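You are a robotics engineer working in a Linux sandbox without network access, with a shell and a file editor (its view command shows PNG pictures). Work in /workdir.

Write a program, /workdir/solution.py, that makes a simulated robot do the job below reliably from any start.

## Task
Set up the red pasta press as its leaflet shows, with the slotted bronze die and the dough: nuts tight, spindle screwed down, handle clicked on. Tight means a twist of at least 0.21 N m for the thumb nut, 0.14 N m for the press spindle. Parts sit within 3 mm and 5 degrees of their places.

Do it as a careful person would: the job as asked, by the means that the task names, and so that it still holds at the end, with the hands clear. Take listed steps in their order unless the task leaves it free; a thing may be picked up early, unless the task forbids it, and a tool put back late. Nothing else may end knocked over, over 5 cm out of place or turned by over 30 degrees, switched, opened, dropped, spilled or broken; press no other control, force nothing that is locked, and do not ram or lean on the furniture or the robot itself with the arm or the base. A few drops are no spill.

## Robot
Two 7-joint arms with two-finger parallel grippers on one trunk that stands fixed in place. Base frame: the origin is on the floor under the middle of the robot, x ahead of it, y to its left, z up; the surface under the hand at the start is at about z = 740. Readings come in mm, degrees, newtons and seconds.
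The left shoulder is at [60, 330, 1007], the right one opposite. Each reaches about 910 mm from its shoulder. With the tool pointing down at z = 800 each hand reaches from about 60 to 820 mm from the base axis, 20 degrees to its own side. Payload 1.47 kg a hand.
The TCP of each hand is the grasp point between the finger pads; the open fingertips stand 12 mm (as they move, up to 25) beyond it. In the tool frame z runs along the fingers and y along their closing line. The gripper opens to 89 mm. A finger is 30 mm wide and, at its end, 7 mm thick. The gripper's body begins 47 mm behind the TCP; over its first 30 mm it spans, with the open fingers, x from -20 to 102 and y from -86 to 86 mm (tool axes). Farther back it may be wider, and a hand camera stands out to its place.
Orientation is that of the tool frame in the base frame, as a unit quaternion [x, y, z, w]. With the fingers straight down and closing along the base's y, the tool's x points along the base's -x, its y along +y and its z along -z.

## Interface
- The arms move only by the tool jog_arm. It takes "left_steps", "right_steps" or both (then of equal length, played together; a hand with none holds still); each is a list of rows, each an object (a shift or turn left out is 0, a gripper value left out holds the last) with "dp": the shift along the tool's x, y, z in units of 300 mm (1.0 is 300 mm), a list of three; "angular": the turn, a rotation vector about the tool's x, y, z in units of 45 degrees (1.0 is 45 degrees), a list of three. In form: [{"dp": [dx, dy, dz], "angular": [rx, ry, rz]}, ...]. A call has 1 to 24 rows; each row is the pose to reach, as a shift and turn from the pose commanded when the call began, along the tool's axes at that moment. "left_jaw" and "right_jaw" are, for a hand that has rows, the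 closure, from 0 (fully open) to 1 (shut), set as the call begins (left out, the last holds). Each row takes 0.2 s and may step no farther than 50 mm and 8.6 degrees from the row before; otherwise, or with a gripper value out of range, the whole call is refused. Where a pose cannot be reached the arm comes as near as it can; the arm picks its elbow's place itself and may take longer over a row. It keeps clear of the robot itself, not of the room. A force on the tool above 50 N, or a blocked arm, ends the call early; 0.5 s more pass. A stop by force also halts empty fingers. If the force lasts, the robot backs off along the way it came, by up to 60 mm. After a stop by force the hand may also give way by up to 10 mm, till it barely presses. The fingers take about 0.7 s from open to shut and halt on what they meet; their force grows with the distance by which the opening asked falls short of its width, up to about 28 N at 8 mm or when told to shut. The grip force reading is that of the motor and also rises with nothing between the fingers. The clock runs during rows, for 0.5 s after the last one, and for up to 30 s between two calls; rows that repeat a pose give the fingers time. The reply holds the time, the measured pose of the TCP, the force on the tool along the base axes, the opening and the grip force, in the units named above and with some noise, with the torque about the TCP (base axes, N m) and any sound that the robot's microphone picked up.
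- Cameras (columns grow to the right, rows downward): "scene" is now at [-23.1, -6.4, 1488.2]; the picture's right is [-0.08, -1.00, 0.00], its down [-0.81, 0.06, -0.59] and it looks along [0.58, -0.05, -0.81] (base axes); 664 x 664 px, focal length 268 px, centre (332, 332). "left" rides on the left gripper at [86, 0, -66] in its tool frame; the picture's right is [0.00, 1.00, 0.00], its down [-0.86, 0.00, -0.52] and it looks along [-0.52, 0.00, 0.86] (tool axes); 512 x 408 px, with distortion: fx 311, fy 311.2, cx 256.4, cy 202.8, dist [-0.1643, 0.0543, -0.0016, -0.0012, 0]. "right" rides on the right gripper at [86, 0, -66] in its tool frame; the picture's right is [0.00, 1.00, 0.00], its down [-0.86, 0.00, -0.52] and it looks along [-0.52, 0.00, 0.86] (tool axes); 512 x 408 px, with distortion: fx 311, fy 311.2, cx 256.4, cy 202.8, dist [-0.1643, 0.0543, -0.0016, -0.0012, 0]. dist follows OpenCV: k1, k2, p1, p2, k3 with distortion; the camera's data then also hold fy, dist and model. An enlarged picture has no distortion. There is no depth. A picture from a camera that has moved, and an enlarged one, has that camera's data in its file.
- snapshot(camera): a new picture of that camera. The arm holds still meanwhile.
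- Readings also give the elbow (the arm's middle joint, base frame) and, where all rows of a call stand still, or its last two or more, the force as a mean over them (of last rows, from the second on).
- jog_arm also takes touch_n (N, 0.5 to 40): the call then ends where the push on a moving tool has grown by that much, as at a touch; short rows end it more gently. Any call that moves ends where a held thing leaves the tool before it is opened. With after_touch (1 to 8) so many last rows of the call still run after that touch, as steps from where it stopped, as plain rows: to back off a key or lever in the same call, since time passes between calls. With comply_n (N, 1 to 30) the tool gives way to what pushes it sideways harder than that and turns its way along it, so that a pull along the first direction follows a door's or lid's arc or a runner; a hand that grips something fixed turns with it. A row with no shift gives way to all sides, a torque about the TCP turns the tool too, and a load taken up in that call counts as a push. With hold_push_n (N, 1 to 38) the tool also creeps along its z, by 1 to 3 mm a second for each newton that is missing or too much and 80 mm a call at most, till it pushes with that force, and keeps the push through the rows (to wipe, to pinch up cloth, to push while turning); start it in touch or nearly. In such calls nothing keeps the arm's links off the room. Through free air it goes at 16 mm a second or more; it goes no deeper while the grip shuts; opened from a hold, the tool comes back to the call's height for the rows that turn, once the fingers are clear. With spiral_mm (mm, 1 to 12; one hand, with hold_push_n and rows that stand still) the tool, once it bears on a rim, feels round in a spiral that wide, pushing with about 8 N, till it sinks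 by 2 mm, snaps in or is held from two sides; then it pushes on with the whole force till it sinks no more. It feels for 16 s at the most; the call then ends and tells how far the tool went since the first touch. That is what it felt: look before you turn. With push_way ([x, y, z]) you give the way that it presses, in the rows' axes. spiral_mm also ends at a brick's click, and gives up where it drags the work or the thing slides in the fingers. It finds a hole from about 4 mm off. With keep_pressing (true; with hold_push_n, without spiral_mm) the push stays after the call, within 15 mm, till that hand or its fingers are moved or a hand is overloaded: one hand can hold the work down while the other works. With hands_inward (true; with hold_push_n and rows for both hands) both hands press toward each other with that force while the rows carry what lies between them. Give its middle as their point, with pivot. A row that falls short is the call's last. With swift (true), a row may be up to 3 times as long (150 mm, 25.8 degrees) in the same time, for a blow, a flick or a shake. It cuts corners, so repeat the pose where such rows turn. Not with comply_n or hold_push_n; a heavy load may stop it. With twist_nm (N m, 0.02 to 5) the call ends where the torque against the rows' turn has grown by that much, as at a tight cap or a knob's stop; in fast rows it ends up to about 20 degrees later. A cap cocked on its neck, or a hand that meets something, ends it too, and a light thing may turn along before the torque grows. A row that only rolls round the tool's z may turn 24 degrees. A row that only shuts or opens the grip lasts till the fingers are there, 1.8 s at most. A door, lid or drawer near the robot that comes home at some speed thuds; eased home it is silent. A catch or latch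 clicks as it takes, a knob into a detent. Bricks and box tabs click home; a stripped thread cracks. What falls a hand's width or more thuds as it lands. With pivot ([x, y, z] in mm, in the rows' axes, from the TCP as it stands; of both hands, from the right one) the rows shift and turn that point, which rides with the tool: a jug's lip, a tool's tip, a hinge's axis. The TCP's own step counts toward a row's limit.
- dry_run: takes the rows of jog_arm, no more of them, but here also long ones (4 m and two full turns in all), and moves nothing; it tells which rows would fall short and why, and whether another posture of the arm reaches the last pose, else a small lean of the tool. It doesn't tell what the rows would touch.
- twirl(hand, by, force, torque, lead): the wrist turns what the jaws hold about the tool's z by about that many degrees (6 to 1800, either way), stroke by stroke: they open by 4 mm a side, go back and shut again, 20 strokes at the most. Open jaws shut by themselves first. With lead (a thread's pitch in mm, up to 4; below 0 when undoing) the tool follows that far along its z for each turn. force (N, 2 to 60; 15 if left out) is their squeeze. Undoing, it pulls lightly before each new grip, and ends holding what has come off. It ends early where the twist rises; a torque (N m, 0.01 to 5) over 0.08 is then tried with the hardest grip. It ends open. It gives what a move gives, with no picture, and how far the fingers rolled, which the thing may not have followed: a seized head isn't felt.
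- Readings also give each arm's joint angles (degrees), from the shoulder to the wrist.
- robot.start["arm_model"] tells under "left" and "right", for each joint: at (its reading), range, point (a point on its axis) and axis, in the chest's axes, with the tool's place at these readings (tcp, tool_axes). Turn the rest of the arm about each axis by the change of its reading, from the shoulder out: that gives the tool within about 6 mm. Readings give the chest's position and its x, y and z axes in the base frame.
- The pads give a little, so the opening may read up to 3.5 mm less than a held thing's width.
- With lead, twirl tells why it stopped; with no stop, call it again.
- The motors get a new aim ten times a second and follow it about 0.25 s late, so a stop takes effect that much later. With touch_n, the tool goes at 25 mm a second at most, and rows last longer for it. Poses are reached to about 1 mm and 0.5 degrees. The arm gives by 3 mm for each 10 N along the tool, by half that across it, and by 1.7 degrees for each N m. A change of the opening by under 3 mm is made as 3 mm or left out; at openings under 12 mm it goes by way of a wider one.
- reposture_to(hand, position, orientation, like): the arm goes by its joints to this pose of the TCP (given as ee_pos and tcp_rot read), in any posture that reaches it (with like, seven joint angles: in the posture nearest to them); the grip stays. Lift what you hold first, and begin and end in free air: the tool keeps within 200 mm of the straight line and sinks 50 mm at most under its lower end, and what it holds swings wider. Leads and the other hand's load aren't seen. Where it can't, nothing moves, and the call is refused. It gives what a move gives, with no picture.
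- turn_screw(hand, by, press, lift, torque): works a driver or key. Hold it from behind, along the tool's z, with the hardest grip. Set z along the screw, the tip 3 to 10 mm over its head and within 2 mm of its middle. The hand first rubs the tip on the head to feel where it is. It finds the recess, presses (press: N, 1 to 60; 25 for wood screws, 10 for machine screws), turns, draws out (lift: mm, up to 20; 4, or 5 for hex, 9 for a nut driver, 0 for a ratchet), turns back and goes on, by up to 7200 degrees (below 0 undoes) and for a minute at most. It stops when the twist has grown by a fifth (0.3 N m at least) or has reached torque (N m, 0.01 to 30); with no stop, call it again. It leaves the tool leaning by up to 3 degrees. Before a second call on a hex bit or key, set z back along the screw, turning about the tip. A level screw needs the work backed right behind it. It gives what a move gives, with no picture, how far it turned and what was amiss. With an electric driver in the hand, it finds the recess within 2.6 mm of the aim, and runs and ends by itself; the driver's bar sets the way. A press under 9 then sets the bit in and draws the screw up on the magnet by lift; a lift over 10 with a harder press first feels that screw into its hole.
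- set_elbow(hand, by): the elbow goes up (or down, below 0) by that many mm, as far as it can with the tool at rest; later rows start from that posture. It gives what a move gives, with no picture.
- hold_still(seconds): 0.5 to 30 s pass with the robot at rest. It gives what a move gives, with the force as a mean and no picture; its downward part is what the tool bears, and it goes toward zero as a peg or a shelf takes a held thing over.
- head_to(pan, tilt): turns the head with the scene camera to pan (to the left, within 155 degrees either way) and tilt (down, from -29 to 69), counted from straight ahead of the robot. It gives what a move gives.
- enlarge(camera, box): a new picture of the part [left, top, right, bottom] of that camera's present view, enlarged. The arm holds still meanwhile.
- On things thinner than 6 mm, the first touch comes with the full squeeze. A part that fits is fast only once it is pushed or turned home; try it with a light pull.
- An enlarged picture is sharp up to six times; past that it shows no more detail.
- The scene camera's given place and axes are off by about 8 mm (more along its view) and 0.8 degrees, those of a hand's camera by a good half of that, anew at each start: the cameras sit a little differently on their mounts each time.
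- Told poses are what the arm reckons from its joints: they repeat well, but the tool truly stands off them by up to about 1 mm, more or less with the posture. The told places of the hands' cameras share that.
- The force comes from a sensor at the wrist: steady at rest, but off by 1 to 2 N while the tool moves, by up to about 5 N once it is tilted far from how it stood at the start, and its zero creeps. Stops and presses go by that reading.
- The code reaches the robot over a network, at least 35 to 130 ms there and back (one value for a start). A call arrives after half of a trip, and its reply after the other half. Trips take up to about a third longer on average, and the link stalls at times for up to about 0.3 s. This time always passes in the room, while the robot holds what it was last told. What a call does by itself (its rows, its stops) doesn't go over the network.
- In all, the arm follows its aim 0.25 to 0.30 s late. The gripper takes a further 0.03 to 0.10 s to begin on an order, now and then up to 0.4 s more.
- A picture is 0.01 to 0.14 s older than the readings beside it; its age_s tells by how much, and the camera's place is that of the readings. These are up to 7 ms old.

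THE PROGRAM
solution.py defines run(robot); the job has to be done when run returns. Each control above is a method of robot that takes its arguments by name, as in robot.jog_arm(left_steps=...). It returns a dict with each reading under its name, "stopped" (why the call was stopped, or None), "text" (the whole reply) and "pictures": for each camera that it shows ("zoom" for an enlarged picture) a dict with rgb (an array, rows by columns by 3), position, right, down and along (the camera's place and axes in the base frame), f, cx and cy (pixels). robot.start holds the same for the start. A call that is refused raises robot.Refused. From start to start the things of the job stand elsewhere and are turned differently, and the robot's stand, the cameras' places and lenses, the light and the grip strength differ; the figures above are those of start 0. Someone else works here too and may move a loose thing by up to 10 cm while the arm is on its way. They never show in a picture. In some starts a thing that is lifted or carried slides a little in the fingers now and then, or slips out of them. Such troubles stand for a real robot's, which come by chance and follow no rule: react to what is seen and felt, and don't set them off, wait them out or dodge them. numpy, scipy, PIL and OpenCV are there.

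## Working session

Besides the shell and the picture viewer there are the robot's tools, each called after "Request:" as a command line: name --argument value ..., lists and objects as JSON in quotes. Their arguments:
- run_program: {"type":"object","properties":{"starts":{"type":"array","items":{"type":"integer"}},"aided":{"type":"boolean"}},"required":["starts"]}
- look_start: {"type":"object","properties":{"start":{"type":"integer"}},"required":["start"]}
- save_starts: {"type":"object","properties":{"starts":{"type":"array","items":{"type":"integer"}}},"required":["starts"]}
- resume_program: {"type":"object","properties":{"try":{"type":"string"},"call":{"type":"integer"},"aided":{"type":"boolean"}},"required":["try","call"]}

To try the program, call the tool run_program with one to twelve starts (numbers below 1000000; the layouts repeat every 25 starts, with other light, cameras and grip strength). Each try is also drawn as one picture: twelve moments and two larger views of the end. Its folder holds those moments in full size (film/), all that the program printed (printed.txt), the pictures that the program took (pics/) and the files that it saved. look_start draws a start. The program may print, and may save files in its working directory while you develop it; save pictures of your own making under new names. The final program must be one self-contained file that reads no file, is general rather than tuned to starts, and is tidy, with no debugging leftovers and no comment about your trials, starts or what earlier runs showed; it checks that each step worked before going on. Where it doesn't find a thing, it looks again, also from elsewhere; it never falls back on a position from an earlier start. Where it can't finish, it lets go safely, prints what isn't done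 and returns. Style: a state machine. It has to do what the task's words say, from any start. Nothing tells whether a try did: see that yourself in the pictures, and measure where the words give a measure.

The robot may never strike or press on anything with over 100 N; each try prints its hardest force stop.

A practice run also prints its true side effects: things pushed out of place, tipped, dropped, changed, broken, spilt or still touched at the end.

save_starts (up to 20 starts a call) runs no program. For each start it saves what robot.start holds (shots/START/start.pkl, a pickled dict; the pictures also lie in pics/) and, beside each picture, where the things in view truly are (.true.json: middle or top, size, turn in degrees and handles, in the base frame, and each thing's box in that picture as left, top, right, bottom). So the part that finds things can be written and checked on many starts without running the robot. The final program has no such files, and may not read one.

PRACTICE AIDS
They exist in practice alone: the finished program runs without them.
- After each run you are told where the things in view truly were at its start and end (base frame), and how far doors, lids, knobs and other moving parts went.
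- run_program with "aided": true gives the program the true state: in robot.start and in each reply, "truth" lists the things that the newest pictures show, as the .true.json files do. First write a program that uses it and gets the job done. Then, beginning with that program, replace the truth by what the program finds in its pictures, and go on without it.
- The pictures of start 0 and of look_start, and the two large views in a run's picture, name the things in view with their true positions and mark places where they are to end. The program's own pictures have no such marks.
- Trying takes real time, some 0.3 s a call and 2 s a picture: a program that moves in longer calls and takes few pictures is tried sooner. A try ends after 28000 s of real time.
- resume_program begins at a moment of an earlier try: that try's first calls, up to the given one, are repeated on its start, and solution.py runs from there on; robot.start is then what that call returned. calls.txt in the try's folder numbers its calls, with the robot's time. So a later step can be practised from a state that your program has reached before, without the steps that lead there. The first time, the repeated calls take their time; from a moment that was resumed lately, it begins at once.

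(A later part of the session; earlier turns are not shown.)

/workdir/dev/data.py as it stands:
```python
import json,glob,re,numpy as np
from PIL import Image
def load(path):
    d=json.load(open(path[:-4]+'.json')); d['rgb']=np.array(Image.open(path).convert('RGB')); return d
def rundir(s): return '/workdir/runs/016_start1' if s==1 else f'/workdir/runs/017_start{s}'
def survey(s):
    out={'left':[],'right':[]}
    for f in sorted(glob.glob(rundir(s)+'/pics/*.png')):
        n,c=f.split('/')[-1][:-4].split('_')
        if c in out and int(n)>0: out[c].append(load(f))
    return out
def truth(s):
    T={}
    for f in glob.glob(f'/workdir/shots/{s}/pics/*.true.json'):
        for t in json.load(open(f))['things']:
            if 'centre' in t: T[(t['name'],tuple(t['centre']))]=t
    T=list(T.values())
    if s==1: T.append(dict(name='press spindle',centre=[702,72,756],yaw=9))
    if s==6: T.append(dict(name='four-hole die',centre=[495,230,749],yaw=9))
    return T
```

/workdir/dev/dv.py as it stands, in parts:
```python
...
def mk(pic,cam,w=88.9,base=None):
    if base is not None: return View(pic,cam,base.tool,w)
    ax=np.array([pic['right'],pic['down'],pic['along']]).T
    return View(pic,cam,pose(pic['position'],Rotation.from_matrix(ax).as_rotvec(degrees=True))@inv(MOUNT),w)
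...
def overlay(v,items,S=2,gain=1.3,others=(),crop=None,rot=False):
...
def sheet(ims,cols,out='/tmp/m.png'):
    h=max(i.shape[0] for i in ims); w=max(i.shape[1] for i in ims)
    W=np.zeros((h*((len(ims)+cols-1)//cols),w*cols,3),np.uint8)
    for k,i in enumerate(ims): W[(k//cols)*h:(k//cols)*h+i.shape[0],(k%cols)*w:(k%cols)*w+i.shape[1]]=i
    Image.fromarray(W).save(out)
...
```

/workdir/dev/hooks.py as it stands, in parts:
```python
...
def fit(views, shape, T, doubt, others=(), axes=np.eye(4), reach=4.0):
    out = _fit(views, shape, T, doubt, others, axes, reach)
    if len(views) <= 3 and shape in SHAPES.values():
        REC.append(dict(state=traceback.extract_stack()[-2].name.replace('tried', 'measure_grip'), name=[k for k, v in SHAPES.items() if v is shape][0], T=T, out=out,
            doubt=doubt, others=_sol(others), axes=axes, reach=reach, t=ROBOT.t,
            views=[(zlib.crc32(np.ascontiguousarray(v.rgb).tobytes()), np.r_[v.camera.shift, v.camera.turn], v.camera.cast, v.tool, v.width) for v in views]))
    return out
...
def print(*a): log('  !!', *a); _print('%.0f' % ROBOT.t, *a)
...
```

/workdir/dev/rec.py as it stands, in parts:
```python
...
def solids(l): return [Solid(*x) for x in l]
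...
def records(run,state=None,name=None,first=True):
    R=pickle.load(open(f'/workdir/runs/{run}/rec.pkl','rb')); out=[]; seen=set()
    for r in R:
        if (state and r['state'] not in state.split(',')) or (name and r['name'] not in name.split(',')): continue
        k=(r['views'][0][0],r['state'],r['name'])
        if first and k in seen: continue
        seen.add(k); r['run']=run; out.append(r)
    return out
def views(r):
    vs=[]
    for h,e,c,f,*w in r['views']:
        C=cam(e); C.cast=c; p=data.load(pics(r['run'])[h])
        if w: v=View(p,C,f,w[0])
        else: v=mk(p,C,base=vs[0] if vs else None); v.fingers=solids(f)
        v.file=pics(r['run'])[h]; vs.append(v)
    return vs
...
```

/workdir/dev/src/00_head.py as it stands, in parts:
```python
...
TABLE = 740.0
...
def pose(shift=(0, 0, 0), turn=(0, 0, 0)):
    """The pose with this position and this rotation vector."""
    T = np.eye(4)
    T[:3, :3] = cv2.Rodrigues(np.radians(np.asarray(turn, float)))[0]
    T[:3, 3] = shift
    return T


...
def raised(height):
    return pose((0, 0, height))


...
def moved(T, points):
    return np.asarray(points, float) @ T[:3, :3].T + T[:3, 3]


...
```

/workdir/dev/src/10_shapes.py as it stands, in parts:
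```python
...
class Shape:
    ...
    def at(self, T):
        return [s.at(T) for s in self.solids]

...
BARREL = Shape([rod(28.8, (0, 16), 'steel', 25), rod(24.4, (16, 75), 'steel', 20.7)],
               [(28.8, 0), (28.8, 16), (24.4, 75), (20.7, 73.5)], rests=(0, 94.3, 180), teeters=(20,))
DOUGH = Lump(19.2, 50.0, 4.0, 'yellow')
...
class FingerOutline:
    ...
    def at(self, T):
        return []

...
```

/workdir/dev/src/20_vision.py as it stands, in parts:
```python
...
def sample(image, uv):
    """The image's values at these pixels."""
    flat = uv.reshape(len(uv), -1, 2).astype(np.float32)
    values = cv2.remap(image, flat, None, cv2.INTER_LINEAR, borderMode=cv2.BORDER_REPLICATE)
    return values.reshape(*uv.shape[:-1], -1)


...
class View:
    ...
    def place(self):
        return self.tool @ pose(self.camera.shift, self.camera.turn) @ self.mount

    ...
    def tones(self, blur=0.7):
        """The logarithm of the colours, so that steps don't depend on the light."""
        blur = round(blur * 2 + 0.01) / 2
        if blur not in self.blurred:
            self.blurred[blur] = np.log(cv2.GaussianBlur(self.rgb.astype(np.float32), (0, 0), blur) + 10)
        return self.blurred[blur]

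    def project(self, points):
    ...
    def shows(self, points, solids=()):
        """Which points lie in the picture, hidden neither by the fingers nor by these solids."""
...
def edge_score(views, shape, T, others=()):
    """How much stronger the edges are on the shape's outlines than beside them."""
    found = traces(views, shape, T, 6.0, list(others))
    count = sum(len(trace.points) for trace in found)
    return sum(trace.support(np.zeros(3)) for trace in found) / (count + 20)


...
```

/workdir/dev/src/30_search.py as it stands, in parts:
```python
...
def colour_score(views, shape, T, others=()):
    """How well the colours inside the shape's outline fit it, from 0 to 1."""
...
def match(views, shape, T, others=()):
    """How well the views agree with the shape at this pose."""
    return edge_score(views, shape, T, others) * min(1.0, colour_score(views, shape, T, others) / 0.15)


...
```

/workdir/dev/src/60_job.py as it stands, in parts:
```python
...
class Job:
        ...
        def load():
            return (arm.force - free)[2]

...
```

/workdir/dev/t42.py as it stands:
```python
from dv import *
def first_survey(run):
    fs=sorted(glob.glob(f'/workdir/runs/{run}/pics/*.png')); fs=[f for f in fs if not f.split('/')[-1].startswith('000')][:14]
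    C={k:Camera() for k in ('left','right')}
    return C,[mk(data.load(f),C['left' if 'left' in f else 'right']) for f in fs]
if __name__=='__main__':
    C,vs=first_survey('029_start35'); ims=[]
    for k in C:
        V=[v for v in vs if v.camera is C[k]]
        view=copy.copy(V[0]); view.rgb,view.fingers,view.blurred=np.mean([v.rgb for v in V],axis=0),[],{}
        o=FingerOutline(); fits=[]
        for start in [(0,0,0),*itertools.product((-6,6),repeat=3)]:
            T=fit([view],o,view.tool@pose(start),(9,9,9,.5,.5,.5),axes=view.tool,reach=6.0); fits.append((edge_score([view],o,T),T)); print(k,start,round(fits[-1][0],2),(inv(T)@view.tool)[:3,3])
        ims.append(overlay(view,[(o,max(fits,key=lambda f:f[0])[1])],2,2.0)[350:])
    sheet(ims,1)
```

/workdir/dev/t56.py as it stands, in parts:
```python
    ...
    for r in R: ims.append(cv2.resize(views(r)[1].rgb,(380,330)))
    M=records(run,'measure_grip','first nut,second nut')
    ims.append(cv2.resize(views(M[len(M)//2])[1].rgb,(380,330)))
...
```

```bash
cd /workdir/dev; cat src/00_head.py; cat rec.py; cat t44.py; cat lg.sh last.sh; ls ../runs | tail -20
```

```text
"""Sets up the pasta press: die, barrel, dough, piston, bridge, two nuts, spindle, handle.

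The hand cameras survey the table, and shape models of the parts are fitted to the
pictures. Grips and paths are planned against these models. A state machine takes one
part after the other through find, fetch, seat, fasten and check.
Lengths are in mm, angles in degrees, poses are 4 x 4 matrices in the base frame.
"""
import collections
import copy
import functools
import itertools

import cv2
import numpy as np
from scipy.ndimage import binary_opening, distance_transform_edt, maximum_filter
from scipy.optimize import least_squares
from scipy.spatial.transform import Rotation

TABLE = 740.0
UP = np.array([0.0, 0.0, 1.0])


def log(*a):  # dev
    print(*[np.round(np.asarray(x, float), 2).tolist() if isinstance(x, (np.ndarray, float, np.floating)) else x for x in a], flush=True)  # dev
  # dev
  # dev
class Trouble(Exception):
    """A step did not work as planned."""


# ---------------------------------------------------------------- geometry

def pose(shift=(0, 0, 0), turn=(0, 0, 0)):
    """The pose with this position and this rotation vector."""
    T = np.eye(4)
    T[:3, :3] = cv2.Rodrigues(np.radians(np.asarray(turn, float)))[0]
    T[:3, 3] = shift
    return T


def spun(yaw):
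    return pose(turn=(0, 0, yaw))


def raised(height):
    return pose((0, 0, height))


def about(point, turn):
    """The rotation about a point."""
    return pose(point, turn) @ pose(-np.asarray(point, float))


def inv(T):
    return np.linalg.inv(T)


def moved(T, points):
    return np.asarray(points, float) @ T[:3, :3].T + T[:3, 3]


def turn_of(T):
    return Rotation.from_matrix(T[:3, :3]).as_rotvec(degrees=True)


def norm(v):
    return np.sqrt(np.einsum('...i,...i', v, v))


def unit(v):
    return v / np.maximum(norm(v), 1e-9)[..., None]


def swing(a, b):
    """The smallest rotation vector that takes direction a to direction b."""
    axis = np.cross(a, b)
    return unit(axis) * np.degrees(np.arctan2(norm(axis), np.dot(a, b)))


def heading(v):
    return np.degrees(np.arctan2(v[1], v[0]))


def spread(low, high, step):
    """The middles of equal pieces, none longer than step, between low and high."""
    n = max(1, int(np.ceil((high - low) / step)))
    return low + (np.arange(n) + 0.5) * (high - low) / n


def circle(radius, step):
    """Points and tangents of a circle round the z axis."""
    a = spread(0, 2 * np.pi, min(step / radius, 0.5))
    c, s, zero = np.cos(a), np.sin(a), 0 * a
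    return radius * np.c_[c, s, zero], np.c_[-s, c, zero]


class Solid:
    """A box, or a cylinder round its own z with an optional bore."""

    def __init__(self, place, half, colour=None, is_round=False, bore=0.0):
        self.place, self.half, self.colour = place, np.array(half, float), colour
        self.is_round, self.bore = is_round, bore

    def at(self, T):
        return Solid(T @ self.place, self.half, self.colour, self.is_round, self.bore)

    def edges(self, step):
        """Points and tangents along its rims or corners."""
        lines = []
        if self.is_round:
            for radius, end in itertools.product({self.half[0], self.bore} - {0.0}, (-1, 1)):
                points, tangents = circle(radius, step)
                lines.append((points + UP * end * self.half[2], tangents))
        else:
            for k, a, b in itertools.product(range(3), (-1, 1), (-1, 1)):
                along = spread(-self.half[k], self.half[k], step)
                axis = np.eye(3)[k]
                corner = np.roll([0, a, b], k) * self.half
                lines.append((corner + np.outer(along, axis), np.tile(axis, (len(along), 1))))
        points, tangents = map(np.vstack, zip(*lines))
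        return moved(self.place, points), tangents @ self.place[:3, :3].T

    def flanks(self, eye, step):
        """Points and tangents along the two outlines of a cylinder's wall, seen from eye."""
        eye = moved(inv(self.place), eye)
        radius, distance = self.half[0], norm(eye[:2])
        if not self.is_round or distance < 1.5 * radius:
            return np.zeros((0, 3)), np.zeros((0, 3))
        angles = np.arctan2(eye[1], eye[0]) + np.arccos(radius / distance) * np.array([-1, 1])
        points = [(radius * np.cos(a), radius * np.sin(a), z)
                  for a in angles for z in spread(-self.half[2], self.half[2], step)]
        return moved(self.place, points), np.tile(self.place[:3, 2], (len(points), 1))

    def skin(self, step):
        """Points spread over its faces."""
        h = self.half
        if self.is_round:
            ring = circle(h[0], step)[0]
            faces = [ring + UP * z for z in spread(-h[2], h[2], step)]
            faces += [circle(r, step)[0] + UP * z
                      for r in spread(self.bore, h[0], step) for z in (-h[2], h[2])]
        else:
            faces = [list(itertools.product(*[(-h[i], h[i]) if i == k else spread(-h[i], h[i], step)
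                                              for i in range(3)])) for k in range(3)]
        return moved(self.place, np.vstack(faces))


def box(x, y, z, colour=None):
    """The box over these three spans."""
    spans = np.array([x, y, z], float)
    return Solid(pose(spans.mean(1)), np.ptp(spans, axis=1) / 2, colour)


def rod(radius, z, colour=None, bore=0.0, at=(0, 0)):
    """The upright cylinder over the span z."""
    return Solid(pose((*at, np.mean(z))), (radius, radius, np.ptp(z) / 2), colour, True, bore)


class Solids:
    """Several solids, for distance and sight tests."""

    def __init__(self, solids):
        self.axes = np.array([s.place[:3, :3] for s in solids])
        self.centre = np.array([s.place[:3, 3] for s in solids])[:, None]
        self.half = np.array([s.half for s in solids])[:, None]
        self.is_round = np.array([s.is_round for s in solids])[:, None]
        self.bore = np.array([s.bore for s in solids])[:, None]
        self.extent = self.half @ np.abs(self.axes).transpose(0, 2, 1)

    def near(self, points, margin):
        """Which of the solids come within margin of the box round the points."""
        return np.all((self.centre + self.extent > points.min(0) - margin)
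                      & (self.centre - self.extent < points.max(0) + margin), axis=(1, 2))

    def distances(self, points, enough=15.0):
        """Each point's distance to the nearest solid, counted up to enough; below 0 inside."""
        near = np.flatnonzero(self.near(points, enough))
        k, i = np.nonzero(np.all(np.abs(points - self.centre[near]) < self.extent[near] + enough, axis=-1))
        k = near[k]
        local = np.einsum('ni,nij->nj', points[i] - self.centre[k, 0], self.axes[k])
        over, is_round = np.abs(local) - self.half[k, 0], self.is_round[k, 0]
        over[is_round, 0] = norm(local[is_round, :2]) - self.half[k[is_round], 0, 0]
        over[is_round, 1] = -1e3
        least = np.full(len(points), float(enough))
        np.minimum.at(least, i, norm(np.maximum(over, 0)) + np.minimum(over.max(-1), 0))
        return least

    def clearance(self, points, enough=15.0):
        return self.distances(points, enough).min()

    def hide(self, points, eye, depth=1.0):
        """Which points have more than depth of solid between them and the eye."""
        k = self.near(np.vstack([points, eye]), 0)
        start = np.moveaxis((points - self.centre[k]) @ self.axes[k], -1, 0).copy()
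        way = np.moveaxis(unit(eye - points) @ self.axes[k] + 1e-9, -1, 0).copy()
        half = np.moveaxis(self.half[k], -1, 0)
        enter, leave = -start / way - np.abs(half / way), -start / way + np.abs(half / way)
        a, b, c = (u[0] * v[0] + u[1] * v[1] for u, v in ((way, way), (way, start), (start, start)))

        def chord(radius):
            root = np.sqrt(np.maximum(b * b - a * (c - radius ** 2), 0))
            return (-b - root) / a, (-b + root) / a

        wall, bore = chord(half[0] - 0.15), chord(self.bore[k] + 0.15)
        first = np.where(self.is_round[k], np.maximum(wall[0], enter[2]), enter.max(0))
        last = np.where(self.is_round[k], np.minimum(wall[1], leave[2]), leave.min(0))
        first, last = np.maximum(first, 0), np.minimum(last, norm(eye - points))
        hollow = np.maximum(np.minimum(last, bore[1]) - np.maximum(first, bore[0]), 0)
        return np.any(last - first - hollow > depth, axis=0)


from dv import *
import zlib,functools
def solids(l): return [Solid(*x) for x in l]
@functools.lru_cache(None)
def pics(run):
    out={}
    for f in sorted(glob.glob(f'/workdir/runs/{run}/pics/*.png')):
        out[zlib.crc32(np.array(Image.open(f).convert('RGB')).tobytes())]=f
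    return out
def records(run,state=None,name=None,first=True):
    R=pickle.load(open(f'/workdir/runs/{run}/rec.pkl','rb')); out=[]; seen=set()
    for r in R:
        if (state and r['state'] not in state.split(',')) or (name and r['name'] not in name.split(',')): continue
        k=(r['views'][0][0],r['state'],r['name'])
        if first and k in seen: continue
        seen.add(k); r['run']=run; out.append(r)
    return out
def views(r):
    vs=[]
    for h,e,c,f,*w in r['views']:
        C=cam(e); C.cast=c; p=data.load(pics(r['run'])[h])
        if w: v=View(p,C,f,w[0])
        else: v=mk(p,C,base=vs[0] if vs else None); v.fingers=solids(f)
        v.file=pics(r['run'])[h]; vs.append(v)
    return vs
def draw(r,T=None,k=-1,S=1,gain=1.0,label=''):
    v=views(r)[k]; im=np.ascontiguousarray(overlay(v,[(SHAPES[r['name']],r['out'] if T is None else T)],S,gain,solids(r['others'])))
    cv2.putText(im,f"{r['run'][4:]} {r['state'][:7]} {r['t']:.0f} {label}",(4,16),0,.55,(0,255,255),1,cv2.LINE_AA); return im
from t42 import *
def all_views(run):
    C,vs=first_survey(run); T=Table(); 
    for c in C.values(): calibrate_by_fingers(c,[v for v in vs if v.camera is c])
    calibrate_by_features(list(C.values()),vs)
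    top = np.mgrid[330:600:15, -120:220:15, TABLE:TABLE + 1].reshape(3, -1).T
    for camera in C.values():
        camera.cast = np.median(np.vstack([sample(view.tones(), view.project(top))[view.shows(top)] for view in vs if view.camera is camera]), axis=0)
    fs=[f for f in sorted(glob.glob(f'/workdir/runs/{run}/pics/*.png'),key=lambda f:int(f.split('/')[-1].split('_')[0])) if not f.split('/')[-1].startswith('000')]
    surveys=[]; cur=[]
    for k,f in enumerate(fs):
        if 'zoom' in f or (k+1<len(fs) and 'zoom' in fs[k+1]): continue
        cur.append(f)
        if len(cur)==14: surveys.append(cur); cur=[]
    return C,[[mk(data.load(f),C['left' if 'left' in f else 'right']) for f in s] for s in surveys]
def crops(vs,p,n=5,h=110,S=5):
    p=np.array([p],float); vs=sorted([v for v in vs if v.shows(p)[0]],key=lambda v:norm(v.eye-p[0]))[:n]
    return [overlay(v,[],S,1.1,crop=(p[0],h)) for v in vs]
if __name__=='__main__':
    C,S=all_views('029_start27'); print(len(S))
    sheet(crops(S[0],(590,261,755),6,130)+crops(S[2],(371,-43,755),6,130)+crops(S[0],(432,214,754),6,130,2)+crops(S[-1],(465,121,754),6,130,2),6)
#!/bin/bash
f=$(find /workdir/runs/$1 -name log.txt | head -1); grep -v '^  found' $f | sed 's/\.0\([], ]\)/\1/g; s/, /,/g' | cut -c1-${2:-190}
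#!/bin/bash
ls -d /workdir/runs/* | tail -1
031_start36
031_start37
032_start27
032_start37
032_start51
032_start55
032_start56
032_start58
033_start50
033_start51
033_start53
033_start55
033_start57
033_start59
034_start75
034_start77
034_start79
034_start80
034_start82
034_start85
```

```bash
cd /workdir/runs; for r in 02[5-9]* 03*; do f=$r/log.txt; [ -f $f ] && awk -v r=$r '/^[0-9.]+ /{st=$2" "$3} /^   check/{if(st=="check dough") print r, $2} /^  in press/{if(st=="survey dough") print r, "inpress", $3}' $f; done | column -c 200; ls /workdir/runs/034_start80 | head; /workdir/dev/lg.sh 034_start80 | grep -n -B3 -A25 'DROP dough' | head -90
```

```text
calls.txt
film
film.png
log.txt
pics
printed.txt
rec.pkl
solution.pybash: column: command not found
```

```bash
cd /workdir/runs; for r in 02[5-9]* 03*; do f=$r/log.txt; [ -f $f ] && awk -v r=$r '/^[0-9.]+ /{st=$2" "$3} /^   check/{if(st=="check dough") printf "%s:%s  ", r, $2} /^  in press/{if(st=="survey dough") printf "%s:INPRESS %s  ", r, $3}' $f; done; echo; /workdir/dev/lg.sh 034_start80 | grep -n -i -A6 'dough' | head -90
```

```text
025_start2:0.11  025_start3:0.12  025_start5:INPRESS 0.01  025_start5:INPRESS 0.01  025_start5:0.12  025_start8:0.1  027_start0:0.42  027_start1:INPRESS 0.01  027_start1:0.43  027_start10:0.44  027_start12:0.47  027_start3:0.21  027_start4:0.26  027_start6:0.42  027_start7:INPRESS 0.01  027_start7:INPRESS 0.0  027_start7:INPRESS 0.01  027_start7:0.55  028_start28:0.25  028_start29:0.36  028_start32:0.2  028_start34:0.38  028_start36:INPRESS 0.11  028_start36:INPRESS 0.13  028_start36:INPRESS 0.13  028_start37:0.34  030_start27:0.52  031_start26:0.36  031_start28:INPRESS 0.01  031_start28:INPRESS 0.01  031_start28:0.25  031_start29:0.29  031_start35:0.5  031_start36:INPRESS 0.01  031_start36:0.0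  031_start36:INPRESS 0.1  031_start37:0.35  032_start27:0.27  032_start37:0.32  032_start51:0.59  032_start55:0.21  032_start56:0.48  032_start58:0.27  033_start50:0.49  033_start51:0.59  033_start53:0.3  033_start55:0.26  033_start57:0.46  033_start59:0.53  034_start75:0.47  034_start77:0.24  034_start79:0.16  034_start80:0.0  034_start80:INPRESS 0.01  034_start80:0.06  034_start80:INPRESS 0.09  034_start82:0.51  034_start85:INPRESS 0.01  034_start85:0.38  
71:   plan dough right seat cost 0 0 0.02 w 39 55 55 [572,96,796,0,0,221] [640,-59,924,-0,0,210]
72:494.4 fetch dough  [call 195]
73-   look 0.36 [0.19,-0.39,0] [0,0,0]
74-   grasp 0.72 w 35.1 3 [0.7,-0.1,1.7]
75:518.6 seat dough  [call 205]
76-   carry 25 10.0
77-   false alarm 33.9
78-   seat (0,0) [-0.43,-0.4]
79-   touch 0 [-0.1,-0.1,0]
80:540.9 fasten dough  [call 217]
81:540.9 check dough  [call 217]
82-   check 0 [0,0,0] 0.0
83:  !! dough: it does not seem to sit right
84:540.9 recover dough  [call 219]
85:542.5 survey dough  [call 220]
86-  in press 0.01 [1.3,1.36,37.81] [-0.04,-0.06,1]
87:612.3 make_room dough  [call 255]
88:612.3 choose dough  [call 255]
89:   plan dough right seat cost 0 0 0.02 w 39 55 55 [577,98,796,0,-0,221] [640,-59,924,-0,0,210]
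90:612.3 fetch dough  [call 255]
91-   look 0.37 [0.13,0.1,0] [0,0,0]
92-   grasp 0.7 w 34.7 2 [0.9,0,0.5]
93:658.2 seat dough  [call 263]
94-   carry 25 10.0
95-   seat (0,0) [-0.2,-0.34]
96-   touch -0.2 [0.2,0,-0.2]
97:683.3 fasten dough  [call 277]
98:683.3 check dough  [call 277]
99-   check 0.06 [0,0,0] 0.0
100:  !! dough: it does not seem to sit right
101:683.3 recover dough  [call 279]
102:684.8 survey dough  [call 280]
103-   untwist left [16,-18.7,-38.1,104.2,-11.6,90.7,-20.9]
104-  in press 0.09 [0.12,0.59,-0.7] [-0.01,-0.05,1]
105:754 choose dough  [call 315]
106-   plan piston right seat cost 0 0.01 0.02 w 20 36 36 [491,-300,783,-0,0,180] [640,-59,925,-0,0,200]
107-754 fetch piston  [call 315]
108-   look 0.39 [-1,0.67,0] [0,0,-0]
109-   rival 0.15 180.0
110-   grasp 0.71 w 19.5 27.6 [0.1,0,-0.3]
111-793.6 seat piston  [call 323]
```

```bash
cd /workdir/runs/034_start80; ls pics | sed -n 1,200p | tr '\n' ' ' | cut -c1-2500; grep -n 'enlarge' calls.txt | sed -n 1,20p | cut -c1-150
```

```text
000_left.json 000_left.png 000_right.json 000_right.png 000_scene.json 000_scene.png 008_left.json 008_left.png 011_left.json 011_left.png 013_left.json 013_left.png 016_left.json 016_left.png 018_left.json 018_left.png 021_left.json 021_left.png 023_left.json 023_left.png 029_right.json 029_right.png 031_right.json 031_right.png 034_right.json 034_right.png 036_right.json 036_right.png 039_right.json 039_right.png 041_right.json 041_right.png 044_right.json 044_right.png 051_left.json 051_left.png 052_zoom.json 052_zoom.png 063_left.json 063_left.png 064_zoom.json 064_zoom.png 079_left.json 079_left.png 080_zoom.json 080_zoom.png 094_left.json 094_left.png 096_left.json 096_left.png 099_left.json 099_left.png 101_left.json 101_left.png 103_left.json 103_left.png 105_left.json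 105_left.png 108_left.json 108_left.png 112_right.json 112_right.png 115_right.json 115_right.png 117_right.json 117_right.png 119_right.json 119_right.png 121_right.json 121_right.png 123_right.json 123_right.png 126_right.json 126_right.png 131_left.json 131_left.png 132_zoom.json 132_zoom.png 140_left.json 140_left.png 142_left.json 142_left.png 145_left.json 145_left.png 147_left.json 147_left.png 149_left.json 149_left.png 151_left.json 151_left.png 153_left.json 153_left.png 158_right.json 158_right.png 160_right.json 160_right.png 162_right.json 162_right.png 165_right.json 165_right.png 167_right.json 167_right.png 169_right.json 169_right.png 171_right.json 171_right.png 177_left.json 177_left.png 178_zoom.json 178_zoom.png 186_left.json 186_left.png 187_zoom.json 187_zoom.png 198_left.json 198_left.png 199_zoom.json 199_zoom.png 206_left.json 206_left.png 207_zoom.json 207_zoom.png 215_left.json 215_left.png 216_zoom.json 216_zoom.png 227_left.json 227_left.png 228_zoom.json 228_zoom.png 234_right.json 234_right.png 235_zoom.json 235_zoom.png 242_right.json 242_right.png 243_zoom.json 243_zoom.png 253_right.json 253_right.png 254_zoom.json 254_zoom.png 262_left.json 262_left.png 264_left.json 264_left.png 266_left.json 266_left.png 268_left.json 268_left.png 270_left.json 270_left.png 272_left.json 272_left.png 274_left.json 274_left.png 280_right.json 280_right.png 282_right.json 282_right.png 284_right.json 284_right.png 286_right.json 286_right.png 288_right.json 288_right.png 290_right.json 290_right.png 292_right.json 292_right.png 296_right.json 296_right.png 297_zoom.json 297_zoom.png 304_right.json 304_right.png 305_zoom.json 305_zoom.png 317_right.json 317_right.pn
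40:40 119.3 s enlarge
49:49 144.3 s enlarge
62:62 175.7 s enlarge
107:107 296.9 s enlarge
148:148 410.8 s enlarge
156:156 425.8 s enlarge
168:168 442.2 s enlarge
175:175 461.4 s enlarge
183:183 477.4 s enlarge
195:195 494.6 s enlarge
201:201 510.3 s enlarge
209:209 525.8 s enlarge
219:219 541.2 s enlarge
259:259 650.0 s enlarge
267:267 665.4 s enlarge
279:279 683.5 s enlarge
319:319 785.5 s enlarge
327:327 800.8 s enlarge
344:344 823.3 s enlarge
349:349 832.1 s enlarge
```

```bash
cd /workdir/runs/034_start80; python3 -c "
from PIL import Image
import glob
fs=['253_right','254_zoom','304_right','305_zoom','317_right','318_zoom']
ims=[Image.open(f'pics/{f}.png').convert('RGB') for f in fs]
ims=[i.resize((int(i.width*400/i.height),400)) for i in ims]
W=1100; out=Image.new('RGB',(W,1200))
for k in range(3):
    out.paste(ims[2*k],(0,400*k)); out.paste(ims[2*k+1],(520,400*k))
out.save('/tmp/m.png')"
```

```text
(no output)
```

View /tmp/m.png

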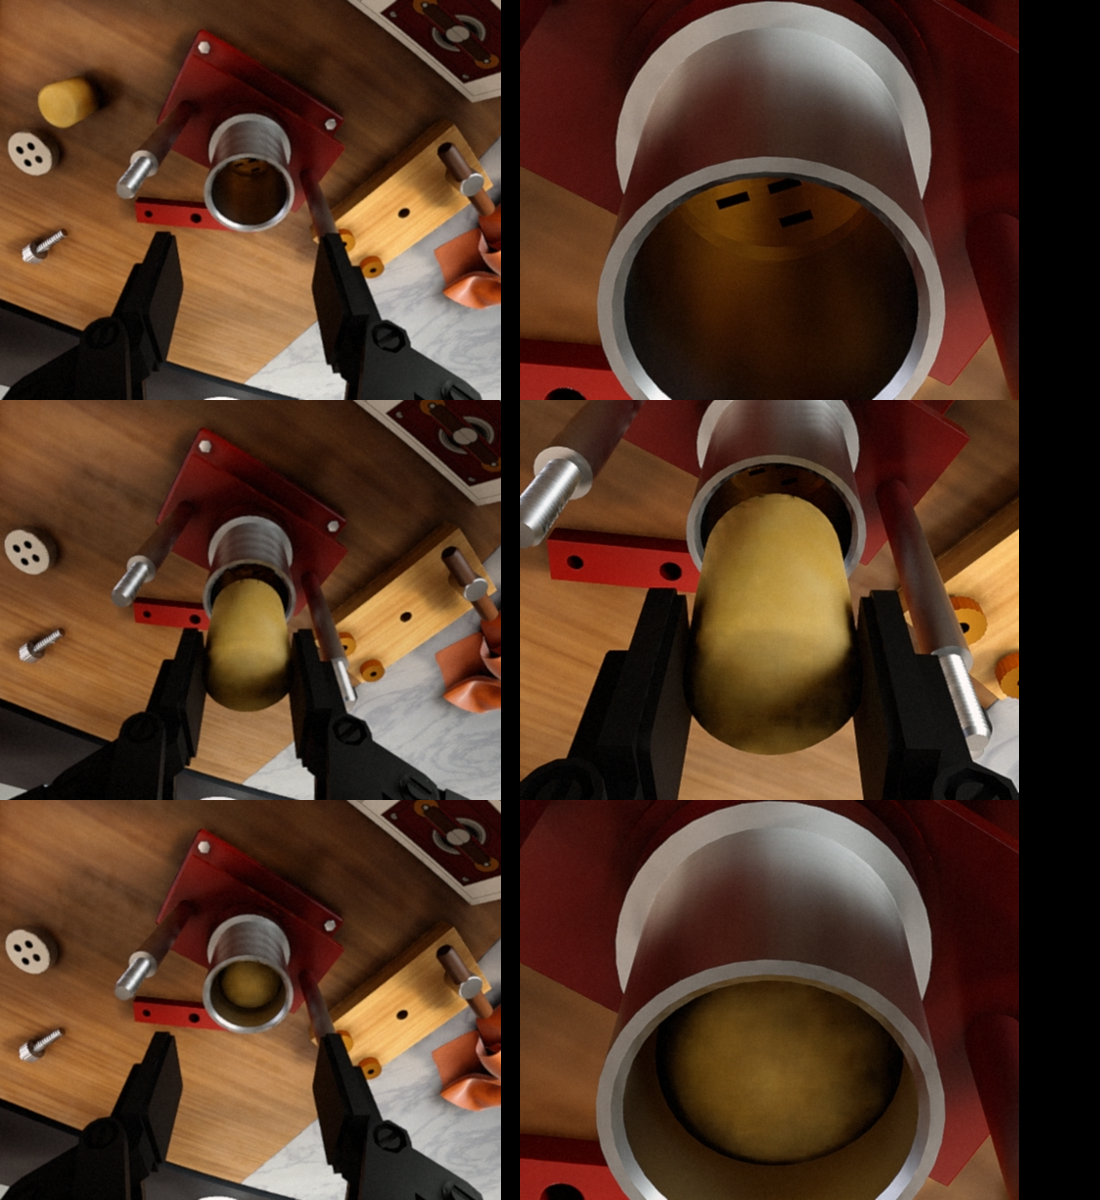

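```bash
cd /workdir/dev; export OMP_NUM_THREADS=1; cat dv.py | head -60; cat > t58.py <<'E'
from rec import *
import os
for run in sorted(os.listdir('/workdir/runs')):
    if run[:3]<'027' or not os.path.exists(f'/workdir/runs/{run}/rec.pkl'): continue
    R=records(run)
    tp=min([r['t'] for r in R if r['name']=='piston' and r['state']=='measure_grip' and r['T'][2,3]>880]+[1e9])
    for r in R:
        if r['state']=='seat' and r['name']=='barrel' and r['t']<tp:
            vs=views(r); n=int(vs[1].file.split('/')[-1].split('_')[0])
            fs=sorted((int(f.split('/')[-1].split('_')[0]),f) for f in glob.glob(f'/workdir/runs/{run}/pics/*.png'))
            nxt=[f for k,f in fs if k>n][:2]
            if len(nxt)<2 or 'zoom' not in nxt[1]: continue
            w=mk(data.load(nxt[0]),vs[0].camera); z=mk(data.load(nxt[1]),vs[0].camera,base=w)
            B=r['out']; home=pose((*B[:2,3],TABLE+92))
            o=BARREL.at(B)
            pts=moved(home,DOUGH.skin); s=z.shows(pts,DOUGH.at(home)+o)
            if s.sum()==0: print(run,'none'); continue
            t=sample(z.tones(),z.project(pts[s]))-z.camera.cast
            f=t@np.float32([[1, 0, 1], [-1, -1, 0], [0, 1, 0]])
            # in hand
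            H=vs[1].tool; 
            print(run,round(r['t']),s.sum(),np.median(f,0).round(2),f.std(0).round(2),round(colour_score([z],DOUGH,home,o),2),round(edge_score([z],DOUGH,fit([z],DOUGH,home,(2,2,2,0,0,0),o),o),2))
E
python3 t58.py
```

```text
import glob,sys,time,pickle
sys.path.insert(0,'/workdir/dev')
for f in sorted(glob.glob('/workdir/dev/src/*.py')): exec(compile(open(f).read(),f,'exec'))
import data
from PIL import Image
np.set_printoptions(precision=2, suppress=True, linewidth=200)
MOUNT=np.eye(4); MOUNT[:3,:3]=np.array([[0,1,0],[-.8561,0,-.5168],[-.5168,0,.8561]]).T; MOUNT[:3,3]=(86,0,-66)
def mk(pic,cam,w=88.9,base=None):
    if base is not None: return View(pic,cam,base.tool,w)
    ax=np.array([pic['right'],pic['down'],pic['along']]).T
    return View(pic,cam,pose(pic['position'],Rotation.from_matrix(ax).as_rotvec(degrees=True))@inv(MOUNT),w)
def cam(e):
    c=Camera(); c.shift,c.turn=np.array(e[:3],float),np.array(e[3:],float); return c
def oldcam(e):
    E=MOUNT@pose(e[:3],e[3:])@inv(MOUNT); return cam(np.r_[E[:3,3],turn_of(E)])
def overlay(v,items,S=2,gain=1.3,others=(),crop=None,rot=False):
    im=cv2.resize(np.clip(255*(v.rgb/255.*gain)**.7,0,255).astype(np.uint8),None,fx=S,fy=S,interpolation=cv2.INTER_CUBIC)
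    for sh,T in items:
        t=Trace(v,sh,T,2,list(others))
        if len(t.points):
            for u in (t.uv+.5)*S-.5: cv2.circle(im,(int(round(u[0]*8)),int(round(u[1]*8))),7,(0,255,0),-1,cv2.LINE_AA,3)
    if crop is not None:
        u=(v.project(crop[0])*S).astype(int); h=crop[1]; im=np.pad(im,((h,h),(h,h),(0,0))); u=np.clip(u,0,np.array(im.shape[1::-1])-2*h); im=im[u[1]:u[1]+2*h,u[0]:u[0]+2*h]
    return im[::-1,::-1] if rot else im
def sheet(ims,cols,out='/tmp/m.png'):
    h=max(i.shape[0] for i in ims); w=max(i.shape[1] for i in ims)
    W=np.zeros((h*((len(ims)+cols-1)//cols),w*cols,3),np.uint8)
    for k,i in enumerate(ims): W[(k//cols)*h:(k//cols)*h+i.shape[0],(k%cols)*w:(k%cols)*w+i.shape[1]]=i
    Image.fromarray(W).save(out)
def P(run,n): return data.load(glob.glob(f'/workdir/runs/{run}/pics/{n:03d}_*.png')[0])
def scene(s):
    e,th,pts=pickle.load(open('/workdir/dev/cal.pkl','rb'))[s]; S=data.survey(s); C={k:oldcam(e[k]) for k in S}
    vs=[mk(p,C[k]) for k in S for p in S[k]]; G=np.mgrid[330:760:15,-150:250:15].reshape(2,-1).T; G=np.c_[G,np.full(len(G),740.)]
    for c in C.values(): c.cast=np.median(np.vstack([sample(v.tones(),v.project(G[v.shows(G)])) for v in vs if v.camera is c]),0)
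    return C,vs,[[globals()[n],T] for n,T in th],pts
027_start0 196 53 [-0.12 -0.32  0.03] [0.06 0.09 0.43] 0.4 0.1
027_start1 324 51 [-0.15 -0.27  0.1 ] [0.06 0.16 0.65] 0.44 0.12
027_start10 203 52 [-0.14 -0.19  0.02] [0.07 0.15 0.59] 0.42 0.13
027_start12 204 48 [-0.17 -0.12  0.33] [0.06 0.15 0.7 ] 0.53 0.15
027_start3 197 53 [-0.09 -0.29 -0.17] [0.06 0.16 0.47] 0.2 0.14
027_start4 220 62 [-0.08 -0.33  0.04] [0.09 0.19 0.67] 0.27 0.15
027_start6 202 49 [-0.12 -0.3   0.27] [0.06 0.18 0.54] 0.42 0.13
027_start7 682 45 [-0.21 -0.19  0.18] [0.1  0.17 0.59] 0.51 0.1
028_start28 197 48 [-0.09 -0.31 -0.07] [0.05 0.12 0.44] 0.26 0.13
028_start29 247 56 [-0.13 -0.21 -0.06] [0.07 0.17 0.64] 0.35 0.12
028_start32 202 54 [-0.08 -0.38 -0.08] [0.07 0.16 0.58] 0.21 0.11
028_start34 208 47 [-0.19 -0.15 -0.08] [0.04 0.13 0.56] 0.39 0.14
028_start37 186 49 [-0.11 -0.26  0.02] [0.06 0.12 0.53] 0.34 0.13
030_start27 1501 48 [-0.18 -0.22  0.15] [0.07 0.17 0.58] 0.53 0.14
031_start26 697 49 [-0.13 -0.33  0.04] [0.06 0.17 0.51] 0.36 0.12
031_start28 533 48 [-0.08 -0.28  0.01] [0.05 0.13 0.54] 0.27 0.13
031_start29 416 60 [-0.12 -0.22 -0.21] [0.07 0.16 0.69] 0.28 0.12
031_start35 305 48 [-0.17 -0.2   0.1 ] [0.05 0.15 0.54] 0.52 0.12
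031_start36 none
031_start37 309 48 [-0.1  -0.28  0.13] [0.07 0.12 0.57] 0.35 0.13
032_start27 187 48 [-0.1  -0.21 -0.11] [0.07 0.14 0.43] 0.27 0.14
032_start37 186 48 [-0.08 -0.32  0.03] [0.06 0.11 0.49] 0.32 0.14
032_start51 340 48 [-0.17 -0.22  0.36] [0.07 0.15 0.49] 0.59 0.11
032_start55 250 48 [-0.1  -0.29 -0.13] [0.05 0.14 0.6 ] 0.22 0.1
032_start56 193 48 [-0.13 -0.14  0.27] [0.05 0.13 0.47] 0.48 0.09
032_start58 192 48 [-0.08 -0.33  0.17] [0.06 0.14 0.47] 0.3 0.14
033_start50 192 48 [-0.15 -0.17  0.08] [0.05 0.11 0.48] 0.48 0.14
033_start51 653 49 [-0.18 -0.23  0.29] [0.06 0.11 0.41] 0.61 0.11
033_start53 197 48 [-0.08 -0.24  0.12] [0.06 0.16 0.52] 0.29 0.13
033_start55 261 48 [-0.1  -0.29 -0.03] [0.04 0.15 0.62] 0.26 0.12
033_start57 216 51 [-0.14 -0.21  0.19] [0.06 0.12 0.56] 0.5 0.12
033_start59 316 48 [-0.16 -0.28  0.27] [0.06 0.13 0.49] 0.52 0.09
034_start75 319 48 [-0.14 -0.2   0.06] [0.07 0.13 0.46] 0.45 0.13
034_start77 317 48 [-0.09 -0.34  0.01] [0.05 0.14 0.48] 0.25 0.13
034_start79 830 62 [-0.04 -0.31 -0.07] [0.09 0.15 0.58] 0.17 0.12
034_start80 526 49 [ 0.19 -0.54 -0.83] [0.11 0.34 0.34] 0.0 0.02
034_start80 665 48 [-0.11 -0.43 -0.41] [0.07 0.19 0.53] 0.06 0.11
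034_start82 843 55 [-0.2  -0.19  0.16] [0.07 0.18 0.69] 0.54 0.12
034_start85 449 50 [-0.17 -0.21 -0.08] [0.05 0.17 0.58] 0.38 0.14
```

```bash
cd /workdir/dev; export OMP_NUM_THREADS=1; cat > t59.py <<'E'
from rec import *
import os
for run in sorted(os.listdir('/workdir/runs')):
    if run[:3]<'027' or not os.path.exists(f'/workdir/runs/{run}/rec.pkl'): continue
    R=records(run)
    for r in R:
        if r['state']=='seat' and r['name']=='barrel' and r['others'][-1][2]=='yellow' and r['others'][-1][0][2,3]>900:
            vs=views(r); o=solids(r['others']); T=o[-1].place@raised(-25); o=o[:-2]+BARREL.at(r['T'])
            F=fit(vs,DOUGH,T,(3,3,3,1,4,.3),o,vs[0].tool,5.)
            print(run,round(r['t']),'felt' if not any(q['state']=='measure_grip' and q['t']==r['t'] for q in R) else 'unfelt',round(match(vs[1:],DOUGH,F),2),round(edge_score(vs[1:],DOUGH,F),2),round(colour_score(vs[1:],DOUGH,F),2),round(colour_score(vs[1:],DOUGH,T),2),(F-T)[:3,3])
E
python3 t59.py
```

```text
027_start0 196 felt 0.15 0.15 0.64 0.63 [-1.21  1.41 -3.26]
027_start1 324 felt 0.19 0.19 0.44 0.41 [-1.32 -1.37 -1.21]
027_start10 203 felt 0.19 0.19 0.4 0.39 [ 0.01  1.22 -1.54]
027_start12 204 felt 0.2 0.2 0.37 0.38 [0.82 1.37 0.21]
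027_start3 197 felt 0.18 0.18 0.39 0.37 [-1.84  0.66 -2.43]
027_start4 220 felt 0.17 0.17 0.48 0.49 [ 0.6  -1.09 -1.31]
027_start6 202 felt 0.14 0.14 0.35 0.35 [-0.79  1.81 -1.38]
027_start7 682 felt 0.19 0.19 0.42 0.43 [ 1.69 -2.07 -1.99]
028_start28 197 felt 0.18 0.18 0.48 0.46 [1.37 1.39 0.28]
028_start29 247 felt 0.17 0.17 0.31 0.29 [-2.96  0.14 -5.31]
028_start32 202 felt 0.18 0.18 0.54 0.5 [-0.13  1.23 -4.96]
028_start34 208 felt 0.18 0.18 0.25 0.24 [-1.89 -1.15 -1.91]
028_start37 186 felt 0.16 0.16 0.55 0.53 [-1.79  0.86 -3.14]
030_start27 1501 felt 0.19 0.19 0.46 0.46 [-0.89  1.24 -2.16]
031_start26 697 felt 0.17 0.17 0.57 0.53 [-2.02  1.31 -5.47]
031_start28 533 felt 0.19 0.19 0.48 0.45 [ 0.76  2.23 -0.93]
031_start29 416 felt 0.17 0.17 0.3 0.28 [-2.25  0.42 -5.01]
031_start35 305 felt 0.17 0.17 0.46 0.46 [-0.06  1.69 -2.18]
031_start36 480 felt 0.03 0.16 0.03 0.03 [-2.64 -0.69 -1.18]
031_start37 309 felt 0.15 0.15 0.51 0.48 [-2.41  0.14 -3.42]
032_start27 187 felt 0.18 0.18 0.49 0.47 [-1.23  1.88 -2.95]
032_start37 186 felt 0.16 0.16 0.53 0.51 [-1.74  0.06 -3.4 ]
032_start51 340 felt 0.15 0.15 0.43 0.4 [-2.24  2.15 -4.62]
032_start55 250 felt 0.15 0.15 0.27 0.24 [0.38 3.5  0.13]
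032_start56 193 felt 0.18 0.18 0.34 0.33 [-0.47  1.28 -2.46]
032_start58 192 felt 0.15 0.15 0.58 0.57 [-2.83  0.88 -4.19]
033_start50 192 felt 0.2 0.2 0.41 0.39 [-1.57 -1.43 -1.57]
033_start51 653 felt 0.15 0.15 0.5 0.48 [-1.76  0.66 -3.05]
033_start53 197 felt 0.17 0.19 0.14 0.13 [-2.02  1.28 -3.57]
033_start55 261 felt 0.17 0.17 0.3 0.28 [ 0.85  3.09 -0.93]
033_start57 216 felt 0.19 0.19 0.46 0.43 [ 0.33  1.39 -2.63]
033_start59 316 felt 0.16 0.16 0.62 0.57 [-2.67  1.04 -4.42]
034_start75 319 felt 0.17 0.17 0.51 0.52 [-0.48  1.45 -2.71]
034_start77 317 felt 0.17 0.17 0.3 0.3 [-1.44  0.32 -2.09]
034_start79 830 felt 0.18 0.18 0.25 0.22 [-1.51 -0.56 -5.16]
034_start80 526 unfelt 0.14 0.14 0.19 0.23 [ 5.91  3.76 -3.11]
034_start80 665 felt 0.19 0.19 0.28 0.28 [-1.6   0.39 -4.82]
034_start82 843 felt 0.21 0.21 0.42 0.39 [-0.86  1.1  -4.02]
034_start85 449 felt 0.2 0.2 0.53 0.51 [ 0.36  1.18 -1.06]
```

```bash
cd /workdir/dev; export OMP_NUM_THREADS=1; cat > t60.py <<'E'
from rec import *
ims=[]
for run,t in (('034_start80',526),('031_start36',480),('033_start53',197)):
    for r in records(run):
        if r['state']=='seat' and r['name']=='barrel' and round(r['t'])==t:
            vs=views(r); o=solids(r['others']); T=o[-1].place@raised(-25); o=o[:-2]+BARREL.at(r['T'])
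            F=fit(vs,DOUGH,T,(3,3,3,1,4,.3),o,vs[0].tool,5.)
            ims.append(overlay(vs[1],[(DOUGH,F)],1,1.0)); print(vs[1].width)
sheet(ims,3)
E
python3 t60.py; ./lg.sh 031_start36 | grep -i -A7 'fetch dough'
```

```text
33.9
33.7
34.8
313.2 fetch dough  [call 131]
   look 0.35 [-1.15,0.27,0] [-0,0,-0.01]
   grasp 0.2 w 34.3 3.5 [0.8,0,1.4]
337.1 seat dough  [call 141]
   carry 24 50.0
  DROP dough [505.03,-176.37,808.1] 0.0
  !! dough: it has slipped out of the fingers
347.5 recover dough  [call 147]
--
414.1 fetch dough  [call 182]
   look 0.36 [-0.71,-0.72,-0] [-0,0,0.26]
   rival 0.36 90.0
   grasp 0.71 w 33.7 3.5 [0.4,0,1.4]
466.3 seat dough  [call 191]
   carry 56 50.0
   seat (0,0) [-0.37,-0.31]
   touch -0.52 [-0.1,0.1,-0.1]
```

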